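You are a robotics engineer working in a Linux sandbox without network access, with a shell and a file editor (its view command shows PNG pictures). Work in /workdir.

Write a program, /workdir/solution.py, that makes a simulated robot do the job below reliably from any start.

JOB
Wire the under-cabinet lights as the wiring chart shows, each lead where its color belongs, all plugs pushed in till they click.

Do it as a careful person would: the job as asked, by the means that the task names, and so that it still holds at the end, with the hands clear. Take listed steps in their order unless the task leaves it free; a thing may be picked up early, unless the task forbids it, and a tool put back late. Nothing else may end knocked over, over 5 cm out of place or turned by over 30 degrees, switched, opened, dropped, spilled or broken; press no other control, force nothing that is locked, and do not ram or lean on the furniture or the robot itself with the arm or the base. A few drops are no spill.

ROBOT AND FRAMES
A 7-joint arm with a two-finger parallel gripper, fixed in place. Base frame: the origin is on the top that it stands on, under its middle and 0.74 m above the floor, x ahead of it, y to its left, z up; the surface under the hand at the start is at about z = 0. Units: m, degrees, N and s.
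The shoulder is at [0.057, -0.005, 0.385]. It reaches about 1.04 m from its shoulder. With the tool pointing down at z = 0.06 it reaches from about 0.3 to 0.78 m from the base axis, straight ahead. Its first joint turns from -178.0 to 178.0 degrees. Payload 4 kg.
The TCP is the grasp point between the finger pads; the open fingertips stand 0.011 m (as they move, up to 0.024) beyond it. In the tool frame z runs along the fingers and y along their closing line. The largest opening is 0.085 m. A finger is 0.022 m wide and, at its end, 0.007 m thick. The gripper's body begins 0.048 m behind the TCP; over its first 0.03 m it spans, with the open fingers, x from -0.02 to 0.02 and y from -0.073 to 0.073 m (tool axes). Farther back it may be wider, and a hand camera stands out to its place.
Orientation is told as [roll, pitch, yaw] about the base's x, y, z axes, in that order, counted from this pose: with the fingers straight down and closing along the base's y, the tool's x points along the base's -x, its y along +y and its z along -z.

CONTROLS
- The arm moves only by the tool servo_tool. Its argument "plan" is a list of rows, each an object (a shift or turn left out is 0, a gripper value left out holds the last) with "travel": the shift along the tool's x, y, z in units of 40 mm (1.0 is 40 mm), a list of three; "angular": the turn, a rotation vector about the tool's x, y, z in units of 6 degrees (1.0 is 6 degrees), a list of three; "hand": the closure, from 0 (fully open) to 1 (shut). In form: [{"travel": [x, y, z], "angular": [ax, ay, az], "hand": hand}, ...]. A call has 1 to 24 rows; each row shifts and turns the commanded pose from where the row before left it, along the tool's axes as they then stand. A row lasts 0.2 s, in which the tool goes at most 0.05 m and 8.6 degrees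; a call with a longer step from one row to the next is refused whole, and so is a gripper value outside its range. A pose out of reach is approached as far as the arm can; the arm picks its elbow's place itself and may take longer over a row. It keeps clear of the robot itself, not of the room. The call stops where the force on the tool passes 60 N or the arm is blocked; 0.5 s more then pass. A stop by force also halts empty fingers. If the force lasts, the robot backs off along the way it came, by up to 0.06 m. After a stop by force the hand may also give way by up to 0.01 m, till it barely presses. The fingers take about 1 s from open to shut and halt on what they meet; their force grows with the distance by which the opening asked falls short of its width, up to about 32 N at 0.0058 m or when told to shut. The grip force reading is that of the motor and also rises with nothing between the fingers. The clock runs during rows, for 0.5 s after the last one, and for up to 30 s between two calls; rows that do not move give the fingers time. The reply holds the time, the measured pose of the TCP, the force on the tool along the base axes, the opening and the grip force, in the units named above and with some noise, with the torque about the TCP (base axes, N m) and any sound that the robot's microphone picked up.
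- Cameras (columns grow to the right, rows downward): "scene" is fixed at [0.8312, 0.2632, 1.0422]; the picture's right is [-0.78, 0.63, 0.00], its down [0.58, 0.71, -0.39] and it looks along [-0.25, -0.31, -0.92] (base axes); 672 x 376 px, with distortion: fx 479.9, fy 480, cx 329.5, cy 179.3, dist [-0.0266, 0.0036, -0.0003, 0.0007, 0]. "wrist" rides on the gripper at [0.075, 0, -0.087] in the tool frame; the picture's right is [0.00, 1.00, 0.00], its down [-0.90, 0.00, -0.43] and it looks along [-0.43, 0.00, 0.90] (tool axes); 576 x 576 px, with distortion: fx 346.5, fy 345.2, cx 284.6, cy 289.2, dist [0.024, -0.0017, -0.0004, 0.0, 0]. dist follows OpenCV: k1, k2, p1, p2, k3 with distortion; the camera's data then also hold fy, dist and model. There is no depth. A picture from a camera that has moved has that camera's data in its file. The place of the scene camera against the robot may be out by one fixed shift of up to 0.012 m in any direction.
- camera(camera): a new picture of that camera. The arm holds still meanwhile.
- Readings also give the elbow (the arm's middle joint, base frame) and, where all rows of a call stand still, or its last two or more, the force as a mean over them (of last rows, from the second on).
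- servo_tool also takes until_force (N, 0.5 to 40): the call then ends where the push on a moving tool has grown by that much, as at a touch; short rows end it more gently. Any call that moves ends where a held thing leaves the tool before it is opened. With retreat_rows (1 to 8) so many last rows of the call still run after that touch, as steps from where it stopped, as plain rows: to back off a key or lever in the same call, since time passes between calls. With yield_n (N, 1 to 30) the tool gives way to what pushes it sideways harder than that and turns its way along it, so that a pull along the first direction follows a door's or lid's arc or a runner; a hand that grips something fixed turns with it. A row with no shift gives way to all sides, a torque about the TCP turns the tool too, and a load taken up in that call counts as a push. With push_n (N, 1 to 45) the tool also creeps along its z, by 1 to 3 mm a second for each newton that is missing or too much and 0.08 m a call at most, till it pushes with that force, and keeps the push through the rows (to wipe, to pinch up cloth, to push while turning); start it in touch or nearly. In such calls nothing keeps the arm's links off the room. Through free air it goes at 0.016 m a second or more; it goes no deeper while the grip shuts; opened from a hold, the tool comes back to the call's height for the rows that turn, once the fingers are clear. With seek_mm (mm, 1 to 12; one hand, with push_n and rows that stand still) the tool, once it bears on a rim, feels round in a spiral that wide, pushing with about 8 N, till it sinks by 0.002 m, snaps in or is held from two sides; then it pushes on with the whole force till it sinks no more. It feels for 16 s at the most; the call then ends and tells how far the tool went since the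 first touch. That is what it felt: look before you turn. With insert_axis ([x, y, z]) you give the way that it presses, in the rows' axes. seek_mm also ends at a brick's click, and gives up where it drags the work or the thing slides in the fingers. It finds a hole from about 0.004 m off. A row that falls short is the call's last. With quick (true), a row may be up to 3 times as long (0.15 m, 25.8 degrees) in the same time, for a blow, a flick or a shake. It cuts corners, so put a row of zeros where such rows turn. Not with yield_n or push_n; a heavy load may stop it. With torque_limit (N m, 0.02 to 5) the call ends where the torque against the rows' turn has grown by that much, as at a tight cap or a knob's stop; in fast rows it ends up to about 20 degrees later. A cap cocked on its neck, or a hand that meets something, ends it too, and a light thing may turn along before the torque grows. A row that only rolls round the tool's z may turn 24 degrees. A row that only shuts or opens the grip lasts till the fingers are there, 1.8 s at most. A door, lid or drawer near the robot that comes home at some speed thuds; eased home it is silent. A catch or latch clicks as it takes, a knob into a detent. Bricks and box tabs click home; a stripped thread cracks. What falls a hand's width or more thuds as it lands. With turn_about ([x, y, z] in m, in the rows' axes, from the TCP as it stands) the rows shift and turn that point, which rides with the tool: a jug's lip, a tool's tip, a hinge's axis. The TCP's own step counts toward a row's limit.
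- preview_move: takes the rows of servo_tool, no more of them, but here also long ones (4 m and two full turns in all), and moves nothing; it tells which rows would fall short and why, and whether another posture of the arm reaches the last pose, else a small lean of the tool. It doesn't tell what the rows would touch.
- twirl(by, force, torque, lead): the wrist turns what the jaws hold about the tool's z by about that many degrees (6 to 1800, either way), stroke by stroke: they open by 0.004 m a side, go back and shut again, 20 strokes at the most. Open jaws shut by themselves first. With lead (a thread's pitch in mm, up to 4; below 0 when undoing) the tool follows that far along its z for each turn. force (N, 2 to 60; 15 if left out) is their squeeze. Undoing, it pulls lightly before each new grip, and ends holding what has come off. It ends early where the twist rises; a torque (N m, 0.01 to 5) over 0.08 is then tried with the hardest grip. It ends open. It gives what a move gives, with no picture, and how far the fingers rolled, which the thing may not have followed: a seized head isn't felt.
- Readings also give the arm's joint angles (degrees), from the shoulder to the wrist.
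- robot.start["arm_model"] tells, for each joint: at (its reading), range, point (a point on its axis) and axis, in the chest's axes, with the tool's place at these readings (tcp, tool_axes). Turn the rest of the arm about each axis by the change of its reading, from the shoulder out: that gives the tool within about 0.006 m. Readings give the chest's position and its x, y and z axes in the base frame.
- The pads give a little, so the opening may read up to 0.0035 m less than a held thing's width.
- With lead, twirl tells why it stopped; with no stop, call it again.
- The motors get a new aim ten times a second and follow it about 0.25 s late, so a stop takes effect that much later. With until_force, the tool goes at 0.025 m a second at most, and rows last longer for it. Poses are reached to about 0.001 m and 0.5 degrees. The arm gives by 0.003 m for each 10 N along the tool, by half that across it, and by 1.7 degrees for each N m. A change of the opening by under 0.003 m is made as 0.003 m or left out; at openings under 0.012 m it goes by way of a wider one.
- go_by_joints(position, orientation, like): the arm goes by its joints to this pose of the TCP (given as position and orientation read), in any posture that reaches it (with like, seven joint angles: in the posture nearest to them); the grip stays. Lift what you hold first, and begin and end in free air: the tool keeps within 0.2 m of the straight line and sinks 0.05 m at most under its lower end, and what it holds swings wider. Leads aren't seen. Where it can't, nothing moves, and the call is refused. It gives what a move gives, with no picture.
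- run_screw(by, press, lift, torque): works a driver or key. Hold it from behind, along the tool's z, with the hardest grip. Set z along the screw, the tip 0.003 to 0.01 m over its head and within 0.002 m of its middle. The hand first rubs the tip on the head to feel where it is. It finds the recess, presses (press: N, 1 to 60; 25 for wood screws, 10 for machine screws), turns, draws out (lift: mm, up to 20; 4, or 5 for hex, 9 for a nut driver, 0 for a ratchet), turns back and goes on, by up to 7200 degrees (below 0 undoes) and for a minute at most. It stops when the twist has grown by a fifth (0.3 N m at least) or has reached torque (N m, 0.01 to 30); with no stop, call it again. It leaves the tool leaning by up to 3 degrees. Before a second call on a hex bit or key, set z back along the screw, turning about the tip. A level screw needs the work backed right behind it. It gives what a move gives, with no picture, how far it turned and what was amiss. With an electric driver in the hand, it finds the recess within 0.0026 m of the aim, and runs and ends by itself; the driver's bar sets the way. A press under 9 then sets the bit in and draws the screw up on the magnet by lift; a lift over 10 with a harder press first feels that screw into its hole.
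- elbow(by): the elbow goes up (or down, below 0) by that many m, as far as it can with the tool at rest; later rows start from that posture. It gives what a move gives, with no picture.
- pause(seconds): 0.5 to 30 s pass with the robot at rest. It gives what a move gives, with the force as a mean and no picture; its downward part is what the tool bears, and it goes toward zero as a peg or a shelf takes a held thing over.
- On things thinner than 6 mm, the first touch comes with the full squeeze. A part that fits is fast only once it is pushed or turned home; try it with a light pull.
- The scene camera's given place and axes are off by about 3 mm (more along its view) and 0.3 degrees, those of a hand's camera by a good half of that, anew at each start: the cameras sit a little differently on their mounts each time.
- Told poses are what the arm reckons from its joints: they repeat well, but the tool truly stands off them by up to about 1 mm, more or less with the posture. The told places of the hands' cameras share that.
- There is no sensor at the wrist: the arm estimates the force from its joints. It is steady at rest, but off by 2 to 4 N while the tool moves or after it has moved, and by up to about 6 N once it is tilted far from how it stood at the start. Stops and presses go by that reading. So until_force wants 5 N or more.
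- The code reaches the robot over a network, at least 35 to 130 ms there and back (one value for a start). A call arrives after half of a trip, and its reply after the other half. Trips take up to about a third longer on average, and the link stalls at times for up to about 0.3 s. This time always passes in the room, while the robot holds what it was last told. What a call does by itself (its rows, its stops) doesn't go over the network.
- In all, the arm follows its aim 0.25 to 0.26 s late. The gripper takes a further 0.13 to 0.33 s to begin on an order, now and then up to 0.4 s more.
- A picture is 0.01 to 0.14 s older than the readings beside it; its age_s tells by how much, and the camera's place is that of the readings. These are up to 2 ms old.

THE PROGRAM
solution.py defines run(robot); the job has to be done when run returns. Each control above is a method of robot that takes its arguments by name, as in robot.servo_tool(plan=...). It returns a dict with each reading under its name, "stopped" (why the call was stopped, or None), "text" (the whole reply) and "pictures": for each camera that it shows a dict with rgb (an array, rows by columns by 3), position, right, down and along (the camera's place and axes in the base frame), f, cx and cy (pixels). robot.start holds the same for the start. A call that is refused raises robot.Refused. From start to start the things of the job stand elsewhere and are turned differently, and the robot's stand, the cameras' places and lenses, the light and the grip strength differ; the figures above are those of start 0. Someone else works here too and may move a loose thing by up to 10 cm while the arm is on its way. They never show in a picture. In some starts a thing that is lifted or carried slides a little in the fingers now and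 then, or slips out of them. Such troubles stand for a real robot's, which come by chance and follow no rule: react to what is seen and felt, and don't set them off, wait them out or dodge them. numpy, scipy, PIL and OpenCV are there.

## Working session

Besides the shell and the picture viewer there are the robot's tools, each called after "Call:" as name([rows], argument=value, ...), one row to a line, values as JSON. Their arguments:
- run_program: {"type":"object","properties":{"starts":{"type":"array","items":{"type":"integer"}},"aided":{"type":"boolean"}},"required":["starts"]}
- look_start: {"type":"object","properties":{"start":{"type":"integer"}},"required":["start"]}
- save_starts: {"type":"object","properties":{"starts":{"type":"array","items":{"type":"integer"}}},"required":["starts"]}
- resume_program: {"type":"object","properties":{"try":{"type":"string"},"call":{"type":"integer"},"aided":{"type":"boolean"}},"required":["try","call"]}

Start 0 reads:
t: 0.0
position: [0.4638, 0.0973, 0.376]
orientation: [0.0, 0.0, -0.1]
wrist_force: [0.0, 0.0, 0.0]
wrist_torque: [0.0, 0.0, 0.0]
opening: 0.0851
gripper_force: 0.0
joint angles: [-29.1, 30.2, -66.6, 91.3, 28.2, 77.4, 139.0]
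elbow: [0.236, -0.1089, 0.752]
chest position: [0.0, 0.0, 0.3847]
chest axes: [[1.0, 0.0002, 0.0], [-0.0002, 1.0, 0.0], [0.0, 0.0, 1.0]]
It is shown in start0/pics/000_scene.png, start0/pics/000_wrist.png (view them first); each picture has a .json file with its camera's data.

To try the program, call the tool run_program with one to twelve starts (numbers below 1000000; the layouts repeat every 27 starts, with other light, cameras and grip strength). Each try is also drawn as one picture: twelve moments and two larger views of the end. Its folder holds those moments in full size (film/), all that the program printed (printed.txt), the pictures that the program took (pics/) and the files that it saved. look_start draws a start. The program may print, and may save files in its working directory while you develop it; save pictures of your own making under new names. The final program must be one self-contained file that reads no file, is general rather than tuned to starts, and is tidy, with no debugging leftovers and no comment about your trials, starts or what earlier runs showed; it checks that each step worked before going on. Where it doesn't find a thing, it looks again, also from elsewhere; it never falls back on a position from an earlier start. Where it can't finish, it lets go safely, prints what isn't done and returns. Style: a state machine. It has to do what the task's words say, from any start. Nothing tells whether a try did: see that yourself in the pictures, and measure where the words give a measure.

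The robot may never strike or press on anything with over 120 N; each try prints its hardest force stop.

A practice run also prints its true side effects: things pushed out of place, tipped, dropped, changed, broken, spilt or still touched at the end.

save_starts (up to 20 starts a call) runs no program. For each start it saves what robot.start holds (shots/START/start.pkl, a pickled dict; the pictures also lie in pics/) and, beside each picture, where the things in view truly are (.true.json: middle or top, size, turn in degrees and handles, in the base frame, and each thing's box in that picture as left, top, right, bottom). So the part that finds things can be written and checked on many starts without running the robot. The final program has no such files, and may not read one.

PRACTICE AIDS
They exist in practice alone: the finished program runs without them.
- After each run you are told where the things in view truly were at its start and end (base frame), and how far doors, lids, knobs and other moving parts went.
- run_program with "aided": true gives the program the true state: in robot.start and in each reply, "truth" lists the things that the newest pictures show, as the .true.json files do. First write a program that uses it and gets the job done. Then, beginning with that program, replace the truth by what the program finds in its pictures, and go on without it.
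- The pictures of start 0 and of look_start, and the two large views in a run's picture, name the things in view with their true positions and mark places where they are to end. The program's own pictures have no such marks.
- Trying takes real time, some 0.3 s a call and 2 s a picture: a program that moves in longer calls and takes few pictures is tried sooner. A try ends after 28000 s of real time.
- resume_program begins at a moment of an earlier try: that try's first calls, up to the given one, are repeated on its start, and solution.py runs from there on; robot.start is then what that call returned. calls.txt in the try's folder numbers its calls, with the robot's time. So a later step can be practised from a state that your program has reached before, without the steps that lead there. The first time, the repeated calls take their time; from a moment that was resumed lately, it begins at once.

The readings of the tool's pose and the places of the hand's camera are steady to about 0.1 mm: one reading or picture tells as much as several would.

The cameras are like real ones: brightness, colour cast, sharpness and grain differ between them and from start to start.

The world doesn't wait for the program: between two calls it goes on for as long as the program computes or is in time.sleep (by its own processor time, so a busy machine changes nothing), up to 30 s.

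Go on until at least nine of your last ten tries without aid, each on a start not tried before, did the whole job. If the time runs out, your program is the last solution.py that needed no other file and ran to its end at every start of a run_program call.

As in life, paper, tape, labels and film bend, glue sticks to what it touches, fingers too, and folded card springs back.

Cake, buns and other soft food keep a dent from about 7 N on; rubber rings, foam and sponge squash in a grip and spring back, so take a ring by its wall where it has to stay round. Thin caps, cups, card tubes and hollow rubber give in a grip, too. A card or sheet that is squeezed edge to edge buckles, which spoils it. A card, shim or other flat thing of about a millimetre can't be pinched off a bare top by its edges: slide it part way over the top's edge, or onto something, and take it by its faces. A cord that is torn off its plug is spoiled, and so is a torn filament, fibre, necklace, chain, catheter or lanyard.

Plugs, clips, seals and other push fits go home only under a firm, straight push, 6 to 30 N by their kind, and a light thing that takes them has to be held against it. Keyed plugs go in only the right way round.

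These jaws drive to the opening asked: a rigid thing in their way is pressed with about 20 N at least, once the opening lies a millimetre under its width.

```bash
cd /workdir; ls -laR . | head -50; cat start0/pics/*.json; nproc; free -g; python3 -c "import sys, numpy, scipy, cv2; print(sys.version, numpy.__version__, scipy.__version__, cv2.__version__)"
```

```text
.:
total 16
drwxr-xr-x  4 agent agent 4096 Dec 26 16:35 .
drwxr-xr-x 22 root  root  4096 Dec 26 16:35 ..
drwxr-xr-x  2 agent agent 4096 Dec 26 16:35 pics
drwxr-xr-x  3 agent agent 4096 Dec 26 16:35 start0

./pics:
total 8
drwxr-xr-x 2 agent agent 4096 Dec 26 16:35 .
drwxr-xr-x 4 agent agent 4096 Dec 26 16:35 ..

./start0:
total 12
drwxr-xr-x 3 agent agent 4096 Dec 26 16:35 .
drwxr-xr-x 4 agent agent 4096 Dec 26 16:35 ..
drwxr-xr-x 2 agent agent 4096 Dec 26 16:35 pics

./start0/pics:
total 940
drwxr-xr-x 2 agent agent   4096 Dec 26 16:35 .
drwxr-xr-x 3 agent agent   4096 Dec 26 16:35 ..
-rw-r--r-- 1 agent agent    276 Jan  1  1970 000_scene.json
-rw-r--r-- 1 agent agent 444054 Jan  1  1970 000_scene.png
-rw-r--r-- 1 agent agent    268 Jan  1  1970 000_wrist.json
-rw-r--r-- 1 agent agent 496814 Jan  1  1970 000_wrist.png
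{"position": [0.8312, 0.2632, 1.0422], "right": [-0.7771, 0.6293, 0.0], "down": [0.5782, 0.7141, -0.3947], "along": [-0.2484, -0.3067, -0.9188], "f": 479.9, "cx": 329.5, "cy": 179.3, "fy": 480.0, "dist": [-0.0266, 0.0036, -0.0003, 0.0007, 0], "model": "radial", "age_s": 0.07}{"position": [0.3893, 0.0981, 0.4631], "right": [0.0014, 1.0, -0.0007], "down": [0.9028, -0.0009, 0.43], "along": [0.43, -0.0011, -0.9028], "f": 346.5, "cx": 284.6, "cy": 289.2, "fy": 345.2, "dist": [0.024, -0.0017, -0.0004, 0.0, 0], "model": "radial", "age_s": 0.036}2
               total        used        free      shared  buff/cache   available
Mem:               3           0           3           0           0           3
Swap:              0           0           0
3.13.15 (main, Aug  5 2026, 12:25:43) [GCC 15.3.0] 2.3.5 1.16.1 4.12.0
```

View /workdir/start0/pics/000_scene.png

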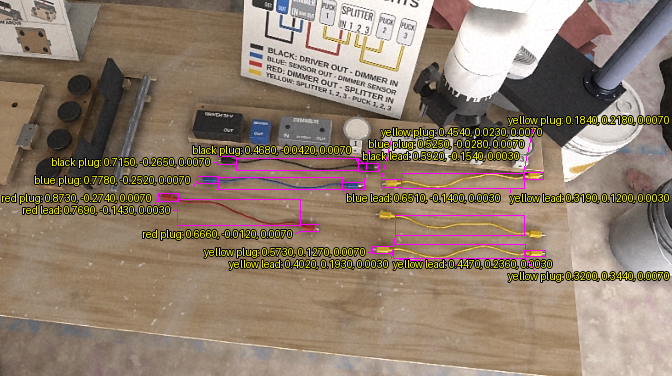

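View /workdir/start0/pics/000_wrist.png

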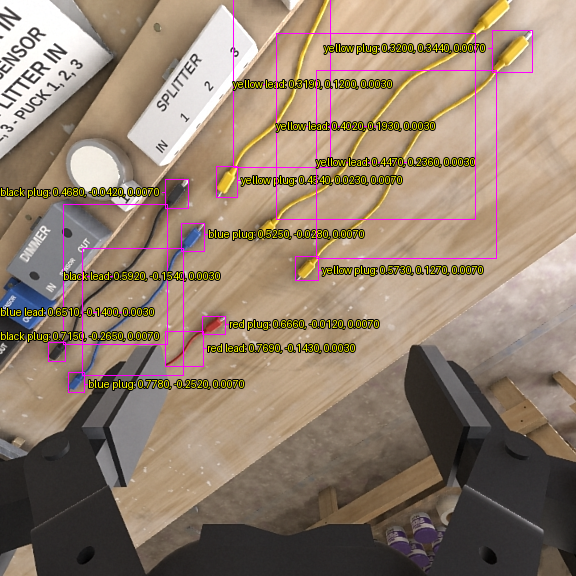

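Call:
save_starts(starts=[0,1,2,3,4,5,6,7,8,9,10,11,12,13])

```text
shots/0: start.pkl, pics/000_scene.true.json, pics/000_wrist.true.json
shots/1: start.pkl, pics/000_scene.true.json, pics/000_wrist.true.json
shots/2: start.pkl, pics/000_scene.true.json, pics/000_wrist.true.json
shots/3: start.pkl, pics/000_scene.true.json, pics/000_wrist.true.json
shots/4: start.pkl, pics/000_scene.true.json, pics/000_wrist.true.json
shots/5: start.pkl, pics/000_scene.true.json, pics/000_wrist.true.json
shots/6: start.pkl, pics/000_scene.true.json, pics/000_wrist.true.json
shots/7: start.pkl, pics/000_scene.true.json, pics/000_wrist.true.json
shots/8: start.pkl, pics/000_scene.true.json, pics/000_wrist.true.json
shots/9: start.pkl, pics/000_scene.true.json, pics/000_wrist.true.json
shots/10: start.pkl, pics/000_scene.true.json, pics/000_wrist.true.json
shots/11: start.pkl, pics/000_scene.true.json, pics/000_wrist.true.json
shots/12: start.pkl, pics/000_scene.true.json, pics/000_wrist.true.json
shots/13: start.pkl, pics/000_scene.true.json, pics/000_wrist.true.json
```

Call:
look_start(start=1)

```text
t: 0.0
position: [0.4914, 0.0914, 0.3274]
orientation: [0.0, 0.0, 0.0]
wrist_force: [0.0, 0.0, 0.0]
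wrist_torque: [0.0, 0.0, 0.0]
opening: 0.0851
gripper_force: 0.1
joint angles: [-24.4, 33.8, -58.1, 92.5, 30.0, 70.7, 140.4]
elbow: [0.265, -0.1029, 0.7379]
chest position: [0.0001, 0.0001, 0.3848]
chest axes: [[1.0, 0.0, 0.0], [0.0, 1.0, 0.0], [0.0, 0.0, 1.0]]
pictures: runs/002_start1/pics/000_scene.png, runs/002_start1/pics/000_wrist.png
```

```bash
cd /workdir; ls -R shots/0 runs; cat shots/0/pics/000_scene.true.json; echo; cat shots/0/pics/000_wrist.true.json; echo; python3 -c "
import pickle
d=pickle.load(open('shots/0/start.pkl','rb'))
for k,v in d.items():
    if k=='pictures':
        for c,p in v.items():
            print(c,{a:(b if a!='rgb' else b.shape) for a,b in p.items()})
    else: print(k,v)
"
```

```text
runs:
002_start1

runs/002_start1:
pics

runs/002_start1/pics:
000_scene.json
000_scene.png
000_wrist.json
000_wrist.png

shots/0:
pics
start.pkl

shots/0/pics:
000_scene.json
000_scene.png
000_scene.true.json
000_wrist.json
000_wrist.png
000_wrist.true.json
{"time_s": 0.0, "things": [{"name": "black lead", "centre": [0.592, -0.154, 0.003], "corners": [[0.7, -0.251, 0.006], [0.7, -0.251, 0.006], [0.483, -0.055, 0.006], [0.483, -0.055, 0.006]], "top_z": 0.006, "box": [236, 158, 358, 170]}, {"name": "black plug", "centre": [0.715, -0.265, 0.007], "size": [0.013, 0.013, 0.046], "yaw": -156.0, "tilt": 90, "foot_top_z": [0.0, 0.013], "box": [217, 156, 236, 164]}, {"name": "black plug", "centre": [0.468, -0.042, 0.007], "size": [0.013, 0.013, 0.046], "yaw": -163.0, "tilt": 90, "foot_top_z": [0.0, 0.013], "box": [358, 163, 378, 171]}, {"name": "blue lead", "centre": [0.651, -0.14, 0.003], "corners": [[0.76, -0.237, 0.006], [0.76, -0.237, 0.006], [0.542, -0.043, 0.006], [0.542, -0.043, 0.006]], "top_z": 0.006, "box": [218, 177, 342, 189]}, {"name": "blue plug",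 "centre": [0.778, -0.252, 0.007], "size": [0.013, 0.013, 0.05], "yaw": -171.0, "tilt": 90, "foot_top_z": [0.0, 0.013], "box": [197, 176, 218, 183]}, {"name": "blue plug", "centre": [0.525, -0.028, 0.007], "size": [0.013, 0.013, 0.05], "yaw": -180.0, "tilt": 90, "foot_top_z": [0.0, 0.013], "box": [342, 182, 364, 189]}, {"name": "red lead", "centre": [0.769, -0.143, 0.003], "corners": [[0.86, -0.257, 0.006], [0.679, -0.029, 0.006], [0.679, -0.029, 0.006], [0.86, -0.257, 0.006]], "top_z": 0.006, "box": [177, 199, 300, 225]}, {"name": "red plug", "centre": [0.873, -0.274, 0.007], "size": [0.013, 0.013, 0.046], "yaw": -172.0, "tilt": 90, "foot_top_z": [0.0, 0.013], "box": [158, 193, 178, 201]}, {"name": "red plug", "centre": [0.666, -0.012, 0.007], "size": [0.013, 0.013, 0.046], "yaw": -161.0, "tilt": 90, "foot_top_z": [0.0, 0.013], "box": [299, 224, 319, 231]}, {"name": "yellow lead", "centre": [0.319, 0.12, 0.003], "corners": [[0.437, 0.035, 0.006], [0.437, 0.035, 0.006], [0.201, 0.206, 0.006], [0.201, 0.206, 0.006]], "top_z": 0.006, "box": [401, 173, 524, 188]}, {"name": "yellow plug", "centre": [0.454, 0.023, 0.007], "size": [0.013, 0.013, 0.046], "yaw": 78.0, "tilt": 90, "foot_top_z": [0.0, 0.013], "box": [381, 179, 401, 187]}, {"name": "yellow plug", "centre": [0.184, 0.218, 0.007], "size": [0.013, 0.013, 0.046], "yaw": 73.0, "tilt": 90, "foot_top_z": [0.0, 0.013], "box": [523, 172, 543, 179]}, {"name": "yellow lead", "centre": [0.447, 0.236, 0.003], "corners": [[0.558, 0.141, 0.006], [0.558, 0.141, 0.006], [0.336, 0.331, 0.006], [0.336, 0.331, 0.006]], "top_z": 0.006, "box": [393, 244, 525, 258]}, {"name": "yellow plug", "centre": [0.573, 0.127, 0.007], "size": [0.013, 0.013, 0.046], "yaw": 73.0, "tilt": 90, "foot_top_z": [0.0, 0.013], "box": [372, 246, 393, 253]}, {"name":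 "yellow plug", "centre": [0.32, 0.344, 0.007], "size": [0.013, 0.013, 0.046], "yaw": 69.0, "tilt": 90, "foot_top_z": [0.0, 0.013], "box": [524, 250, 545, 256]}, {"name": "yellow lead", "centre": [0.402, 0.193, 0.003], "corners": [[0.502, 0.087, 0.006], [0.502, 0.087, 0.006], [0.302, 0.3, 0.006], [0.302, 0.3, 0.006]], "top_z": 0.006, "box": [395, 215, 524, 235]}]}
{"time_s": 0.0, "things": [{"name": "black lead", "centre": [0.592, -0.154, 0.003], "corners": [[0.7, -0.251, 0.006], [0.7, -0.251, 0.006], [0.483, -0.055, 0.006], [0.483, -0.055, 0.006]], "top_z": 0.006, "box": [63, 204, 167, 344]}, {"name": "black plug", "centre": [0.715, -0.265, 0.007], "size": [0.013, 0.013, 0.046], "yaw": -156.0, "tilt": 90, "foot_top_z": [0.0, 0.013], "box": [48, 342, 65, 361]}, {"name": "black plug", "centre": [0.468, -0.042, 0.007], "size": [0.013, 0.013, 0.046], "yaw": -163.0, "tilt": 90, "foot_top_z": [0.0, 0.013], "box": [165, 179, 188, 208]}, {"name": "blue lead", "centre": [0.651, -0.14, 0.003], "corners": [[0.76, -0.237, 0.006], [0.76, -0.237, 0.006], [0.542, -0.043, 0.006], [0.542, -0.043, 0.006]], "top_z": 0.006, "box": [82, 248, 183, 375]}, {"name": "blue plug", "centre": [0.778, -0.252, 0.007], "size": [0.013, 0.013, 0.05], "yaw": -171.0, "tilt": 90, "foot_top_z": [0.0, 0.013], "box": [68, 372, 84, 392]}, {"name": "blue plug", "centre": [0.525, -0.028, 0.007], "size": [0.013, 0.013, 0.05], "yaw": -180.0, "tilt": 90, "foot_top_z": [0.0, 0.013], "box": [181, 223, 204, 251]}, {"name": "red lead", "centre": [0.769, -0.143, 0.003], "corners": [[0.86, -0.257, 0.006], [0.679, -0.029, 0.006], [0.679, -0.029, 0.006], [0.86, -0.257, 0.006]], "top_z": 0.006, "box": [165, 331, 203, 366]}, {"name": "red plug", "centre": [0.873, -0.274, 0.007], "size": [0.013, 0.013, 0.046], "yaw": -172.0,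 "tilt": 90, "foot_top_z": [0.0, 0.013]}, {"name": "red plug", "centre": [0.666, -0.012, 0.007], "size": [0.013, 0.013, 0.046], "yaw": -161.0, "tilt": 90, "foot_top_z": [0.0, 0.013], "box": [202, 316, 225, 334]}, {"name": "yellow lead", "centre": [0.319, 0.12, 0.003], "corners": [[0.437, 0.035, 0.006], [0.437, 0.035, 0.006], [0.201, 0.206, 0.006], [0.201, 0.206, 0.006]], "top_z": 0.006, "box": [233, -3, 330, 167]}, {"name": "yellow plug", "centre": [0.454, 0.023, 0.007], "size": [0.013, 0.013, 0.046], "yaw": 78.0, "tilt": 90, "foot_top_z": [0.0, 0.013], "box": [216, 166, 237, 197]}, {"name": "yellow plug", "centre": [0.184, 0.218, 0.007], "size": [0.013, 0.013, 0.046], "yaw": 73.0, "tilt": 90, "foot_top_z": [0.0, 0.013]}, {"name": "yellow lead", "centre": [0.447, 0.236, 0.003], "corners": [[0.558, 0.141, 0.006], [0.558, 0.141, 0.006], [0.336, 0.331, 0.006], [0.336, 0.331, 0.006]], "top_z": 0.006, "box": [316, 70, 496, 258]}, {"name": "yellow plug", "centre": [0.573, 0.127, 0.007], "size": [0.013, 0.013, 0.046], "yaw": 73.0, "tilt": 90, "foot_top_z": [0.0, 0.013], "box": [295, 256, 318, 280]}, {"name": "yellow plug", "centre": [0.32, 0.344, 0.007], "size": [0.013, 0.013, 0.046], "yaw": 69.0, "tilt": 90, "foot_top_z": [0.0, 0.013], "box": [492, 30, 532, 72]}, {"name": "yellow lead", "centre": [0.402, 0.193, 0.003], "corners": [[0.502, 0.087, 0.006], [0.502, 0.087, 0.006], [0.302, 0.3, 0.006], [0.302, 0.3, 0.006]], "top_z": 0.006, "box": [276, 33, 475, 219]}]}
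stopped None
text t: 0.0
position: [0.4638, 0.0973, 0.376]
orientation: [0.0, 0.0, -0.1]
wrist_force: [0.0, 0.0, 0.0]
wrist_torque: [0.0, 0.0, 0.0]
opening: 0.0851
gripper_force: 0.0
joint angles: [-29.1, 30.2, -66.6, 91.3, 28.2, 77.4, 139.0]
elbow: [0.236, -0.1089, 0.752]
chest position: [0.0, 0.0, 0.3847]
chest axes: [[1.0, 0.0002, 0.0], [-0.0002, 1.0, 0.0], [0.0, 0.0, 1.0]]
t 0.0
position [0.4638, 0.0973, 0.376]
orientation [0.0, 0.0, -0.1]
wrist_force [0.0, 0.0, 0.0]
wrist_torque [0.0, 0.0, 0.0]
opening 0.0851
gripper_force 0.0
joint angles [-29.1, 30.2, -66.6, 91.3, 28.2, 77.4, 139.0]
elbow [0.236, -0.1089, 0.752]
chest position [0.0, 0.0, 0.3847]
chest axes [[1.0, 0.0002, 0.0], [-0.0002, 1.0, 0.0], [0.0, 0.0, 1.0]]
scene {'position': array([0.8312, 0.2632, 1.0422]), 'right': array([-0.7771,  0.6293,  0.    ]), 'down': array([ 0.5782,  0.7141, -0.3947]), 'along': array([-0.2484, -0.3067, -0.9188]), 'f': 479.9, 'cx': 329.5, 'cy': 179.3, 'fy': 480.0, 'dist': array([-0.0266,  0.0036, -0.0003,  0.0007,  0.    ]), 'model': 'radial', 'age_s': 0.07, 'rgb': (376, 672, 3)}
wrist {'position': array([0.3893, 0.0981, 0.4631]), 'right': array([ 1.4e-03,  1.0e+00, -7.0e-04]), 'down': array([ 9.028e-01, -9.000e-04,  4.300e-01]), 'along': array([ 0.43  , -0.0011, -0.9028]), 'f': 346.5, 'cx': 284.6, 'cy': 289.2, 'fy': 345.2, 'dist': array([ 0.024 , -0.0017, -0.0004,  0.    ,  0.    ]), 'model': 'radial', 'age_s': 0.036, 'rgb': (576, 576, 3)}
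arm_model {'at': [-29.15, 30.16, -66.56, 91.29, 28.18, 77.35, 138.96], 'range': [[-175.0, 175.0], [-126.0, 126.0], [-175.0, 175.0], [2.0, 145.0], [-175.0, 175.0], [-117.0, 117.0], [-175.0, 175.0]], 'point': [[0.06, 0.0, -0.1283], [0.0574, -0.0047, 0.0], [0.1466, -0.0617, 0.1819], [0.2357, -0.1085, 0.3668], [0.3862, 0.0293, 0.324], [0.4642, 0.0972, 0.3008], [0.464, 0.0973, 0.1333]], 'axis': [[0.0, 0.0, 1.0], [0.4871, 0.8734, 0.0], [-0.4388, 0.2447, -0.8646], [-0.4991, 0.7338, 0.4609], [-0.7372, -0.6391, 0.2193], [-0.655, 0.7556, 0.0002], [0.0004, 0.0001, 1.0]], 'slides': [False, False, False, False, False, False, False], 'tcp': [0.4639, 0.0973, -0.0087], 'tool_axes': [[-1.0, 0.0021, 0.0004], [0.0021, 1.0, -0.0001], [-0.0004, -0.0001, -1.0]]}
```

Call:
save_starts(starts=[14,15,16,17,18,19,20,21,22,23,24,25,26])

```text
shots/14: start.pkl, pics/000_scene.true.json, pics/000_wrist.true.json
shots/15: start.pkl, pics/000_scene.true.json, pics/000_wrist.true.json
shots/16: start.pkl, pics/000_scene.true.json, pics/000_wrist.true.json
shots/17: start.pkl, pics/000_scene.true.json, pics/000_wrist.true.json
shots/18: start.pkl, pics/000_scene.true.json, pics/000_wrist.true.json
shots/19: start.pkl, pics/000_scene.true.json, pics/000_wrist.true.json
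shots/20: start.pkl, pics/000_scene.true.json, pics/000_wrist.true.json
shots/21: start.pkl, pics/000_scene.true.json, pics/000_wrist.true.json
shots/22: start.pkl, pics/000_scene.true.json, pics/000_wrist.true.json
shots/23: start.pkl, pics/000_scene.true.json, pics/000_wrist.true.json
shots/24: start.pkl, pics/000_scene.true.json, pics/000_wrist.true.json
shots/25: start.pkl, pics/000_scene.true.json, pics/000_wrist.true.json
shots/26: start.pkl, pics/000_scene.true.json, pics/000_wrist.true.json
```

```bash
cd /workdir; mkdir -p tmp; cat > tmp/mont.py <<'E'
import pickle, numpy as np, cv2, sys
def load(s): return pickle.load(open(f'shots/{s}/start.pkl','rb'))
for g in range(3):
    ims=[]
    for s in range(g*9,g*9+9):
        im=load(s)['pictures']['scene']['rgb'].copy()
        cv2.putText(im,str(s),(5,25),0,0.9,(255,0,0),2)
        ims.append(im)
    M=np.vstack([np.hstack(ims[i*3:i*3+3]) for i in range(3)])
    cv2.imwrite(f'tmp/sc{g}.png',M[...,::-1])
    ims=[]
    for s in range(g*9,g*9+9):
        im=load(s)['pictures']['wrist']['rgb'].copy()
        cv2.putText(im,str(s),(5,25),0,0.9,(255,0,0),2)
        ims.append(im)
    M=np.vstack([np.hstack(ims[i*3:i*3+3]) for i in range(3)])
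    cv2.imwrite(f'tmp/wr{g}.png',M[...,::-1])
for s in range(27):
    d=load(s); p=d['pictures']['scene']; w=d['pictures']['wrist']
    print(s,d['position'],d['orientation'],p['position'],p['along'],p['f'],p['rgb'].shape,w['f'],w['rgb'].shape,w['dist'][:2], d['chest position'])
E
python3 tmp/mont.py
```

```text
0 [0.4638, 0.0973, 0.376] [0.0, 0.0, -0.1] [0.8312 0.2632 1.0422] [-0.2484 -0.3067 -0.9188] 479.9 (376, 672, 3) 346.5 (576, 576, 3) [ 0.024  -0.0017] [0.0, 0.0, 0.3847]
1 [0.4914, 0.0914, 0.3274] [0.0, 0.0, 0.0] [ 0.3917 -0.8562  0.4825] [ 0.0943  0.9188 -0.3832] 510.7 (376, 672, 3) 346.5 (576, 576, 3) [ 0.024  -0.0017] [0.0001, 0.0001, 0.3848]
2 [0.5293, 0.0521, 0.3619] [0.0, 0.0, -0.1] [ 0.4362 -0.9338  0.4238] [ 0.042   0.9478 -0.3161] 510.7 (376, 672, 3) 346.5 (576, 576, 3) [ 0.024  -0.0017] [0.0, -0.0, 0.3848]
3 [0.468, 0.2767, 0.3728] [0.1, -0.1, 0.0] [0.6342 0.1965 1.1452] [-0.0634 -0.137  -0.9885] 417.0 (376, 672, 3) 346.5 (576, 576, 3) [ 0.024  -0.0017] [-0.0001, 0.0, 0.3849]
4 [0.529, 0.1855, 0.3125] [0.0, 0.0, 0.0] [ 1.4652 -0.2758  0.3375] [-0.9393  0.2624 -0.2209] 510.7 (376, 672, 3) 346.5 (576, 576, 3) [ 0.024  -0.0017] [-0.0002, 0.0, 0.3847]
5 [0.4434, 0.1411, 0.3323] [0.0, 0.0, 0.0] [ 0.7569 -0.0789  1.0866] [-0.1813  0.0327 -0.9829] 441.2 (376, 672, 3) 346.5 (576, 576, 3) [ 0.024  -0.0017] [-0.0001, 0.0001, 0.3848]
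6 [0.5156, -0.2235, 0.2769] [0.0, 0.0, 0.0] [ 0.4714 -0.8711  0.5237] [ 0.033   0.903  -0.4284] 504.4 (376, 672, 3) 346.5 (576, 576, 3) [ 0.024  -0.0017] [-0.0, -0.0, 0.3848]
7 [0.3514, 0.2735, 0.365] [0.0, 0.0, 0.0] [0.8099 0.124  1.0333] [-0.2487 -0.0867 -0.9647] 369.2 (376, 672, 3) 346.5 (576, 576, 3) [ 0.024  -0.0017] [0.0001, 0.0001, 0.3849]
8 [0.4738, 0.1252, 0.3239] [0.0, 0.0, 0.0] [ 0.4401 -0.9094  0.3889] [ 0.054   0.9581 -0.2813] 510.7 (376, 672, 3) 346.5 (576, 576, 3) [ 0.024  -0.0017] [0.0, -0.0001, 0.385]
9 [0.4868, 0.2405, 0.3671] [0.0, 0.1, 0.2] [ 1.2735 -0.0468  0.6602] [-0.7966  0.1136 -0.5938] 485.1 (376, 672, 3) 346.5 (576, 576, 3) [ 0.024  -0.0017] [0.0, 0.0, 0.3847]
10 [0.4543, 0.2225, 0.2964] [0.0, 0.0, 0.0] [ 1.2771 -0.0013  0.6711] [-0.811   0.0047 -0.5851] 510.7 (376, 672, 3) 346.5 (576, 576, 3) [ 0.024  -0.0017] [-0.0, 0.0001, 0.3848]
11 [0.5226, -0.1494, 0.2668] [0.1, -0.1, 0.0] [ 1.0001 -0.0581  1.3921] [-0.3273 -0.025  -0.9446] 485.4 (376, 672, 3) 346.5 (576, 576, 3) [ 0.024  -0.0017] [-0.0, -0.0001, 0.3847]
12 [0.3385, -0.376, 0.326] [0.0, 0.0, 0.0] [ 1.3854 -0.3463  0.3711] [-0.9225  0.2665 -0.2793] 487.5 (376, 672, 3) 346.5 (576, 576, 3) [ 0.024  -0.0017] [-0.0, -0.0, 0.3847]
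13 [0.5434, -0.0109, 0.3479] [-0.1, 0.0, 0.1] [ 1.4687 -0.233   0.4303] [-0.9133  0.2316 -0.3351] 498.9 (376, 672, 3) 346.5 (576, 576, 3) [ 0.024  -0.0017] [0.0, -0.0002, 0.3848]
14 [0.4004, 0.3154, 0.3256] [0.0, 0.0, 0.0] [ 0.4734 -0.7922  0.6584] [ 0.0297  0.8112 -0.584 ] 483.8 (376, 672, 3) 346.5 (576, 576, 3) [ 0.024  -0.0017] [-0.0, -0.0, 0.3846]
15 [0.5162, -0.1718, 0.2739] [0.0, 0.0, 0.0] [ 0.9844 -0.0135  1.3929] [-0.325  -0.0392 -0.9449] 476.0 (376, 672, 3) 346.5 (576, 576, 3) [ 0.024  -0.0017] [-0.0002, 0.0001, 0.3847]
16 [0.3275, 0.3979, 0.3679] [0.0, -0.2, 0.0] [1.2352 0.8668 0.3658] [-0.8019 -0.54   -0.2557] 510.7 (376, 672, 3) 346.5 (576, 576, 3) [ 0.024  -0.0017] [0.0, 0.0001, 0.3847]
17 [0.5498, -0.142, 0.2976] [0.0, 0.0, 0.0] [0.8678 0.1873 1.044 ] [-0.2994 -0.2329 -0.9253] 510.7 (376, 672, 3) 346.5 (576, 576, 3) [ 0.024  -0.0017] [0.0, 0.0001, 0.385]
18 [0.4939, 0.213, 0.362] [0.0, -0.1, 0.0] [1.3784 0.0895 0.3493] [-0.9691 -0.0462 -0.2425] 510.7 (376, 672, 3) 346.5 (576, 576, 3) [ 0.024  -0.0017] [0.0001, -0.0001, 0.3848]
19 [0.5148, 0.1789, 0.2683] [0.0, -0.1, 0.1] [ 0.445  -0.7529  0.7061] [ 0.1135  0.7624 -0.6371] 489.8 (376, 672, 3) 346.5 (576, 576, 3) [ 0.024  -0.0017] [-0.0001, -0.0001, 0.3849]
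20 [0.3454, 0.2709, 0.2693] [0.0, -0.1, 0.0] [ 0.7269 -0.2483  1.4314] [-0.1642  0.1937 -0.9672] 510.7 (376, 672, 3) 346.5 (576, 576, 3) [ 0.024  -0.0017] [0.0001, 0.0001, 0.3848]
21 [0.4473, 0.3083, 0.3599] [0.0, 0.0, 0.0] [ 0.8013 -0.1003  1.1024] [-0.2149  0.0542 -0.9751] 434.9 (376, 672, 3) 346.5 (576, 576, 3) [ 0.024  -0.0017] [0.0, 0.0, 0.3849]
22 [0.3315, 0.263, 0.347] [0.0, 0.0, 0.1] [ 1.3798 -0.4487  0.3455] [-0.8524  0.4508 -0.2648] 467.7 (376, 672, 3) 346.5 (576, 576, 3) [ 0.024  -0.0017] [0.0001, 0.0, 0.3847]
23 [0.4872, -0.3197, 0.3292] [0.0, -0.1, 0.0] [0.8634 0.1183 1.0286] [-0.2987 -0.0978 -0.9493] 409.6 (376, 672, 3) 346.5 (576, 576, 3) [ 0.024  -0.0017] [-0.0, 0.0, 0.3849]
24 [0.4613, 0.0446, 0.336] [0.0, 0.0, 0.1] [ 0.8325 -0.3568  0.4087] [-0.4669  0.8029 -0.3706] 510.7 (376, 672, 3) 346.5 (576, 576, 3) [ 0.024  -0.0017] [-0.0, 0.0002, 0.3848]
25 [0.5354, 0.0938, 0.3146] [0.0, 0.0, 0.0] [ 1.2099 -0.0249  0.8033] [-0.7085  0.032  -0.7049] 510.7 (376, 672, 3) 346.5 (576, 576, 3) [ 0.024  -0.0017] [-0.0003, 0.0, 0.385]
26 [0.5046, 0.1671, 0.3755] [-0.1, -0.1, -0.1] [1.0373 1.0265 0.3868] [-0.6545 -0.7034 -0.277 ] 510.7 (376, 672, 3) 346.5 (576, 576, 3) [ 0.024  -0.0017] [-0.0001, -0.0001, 0.3847]
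```

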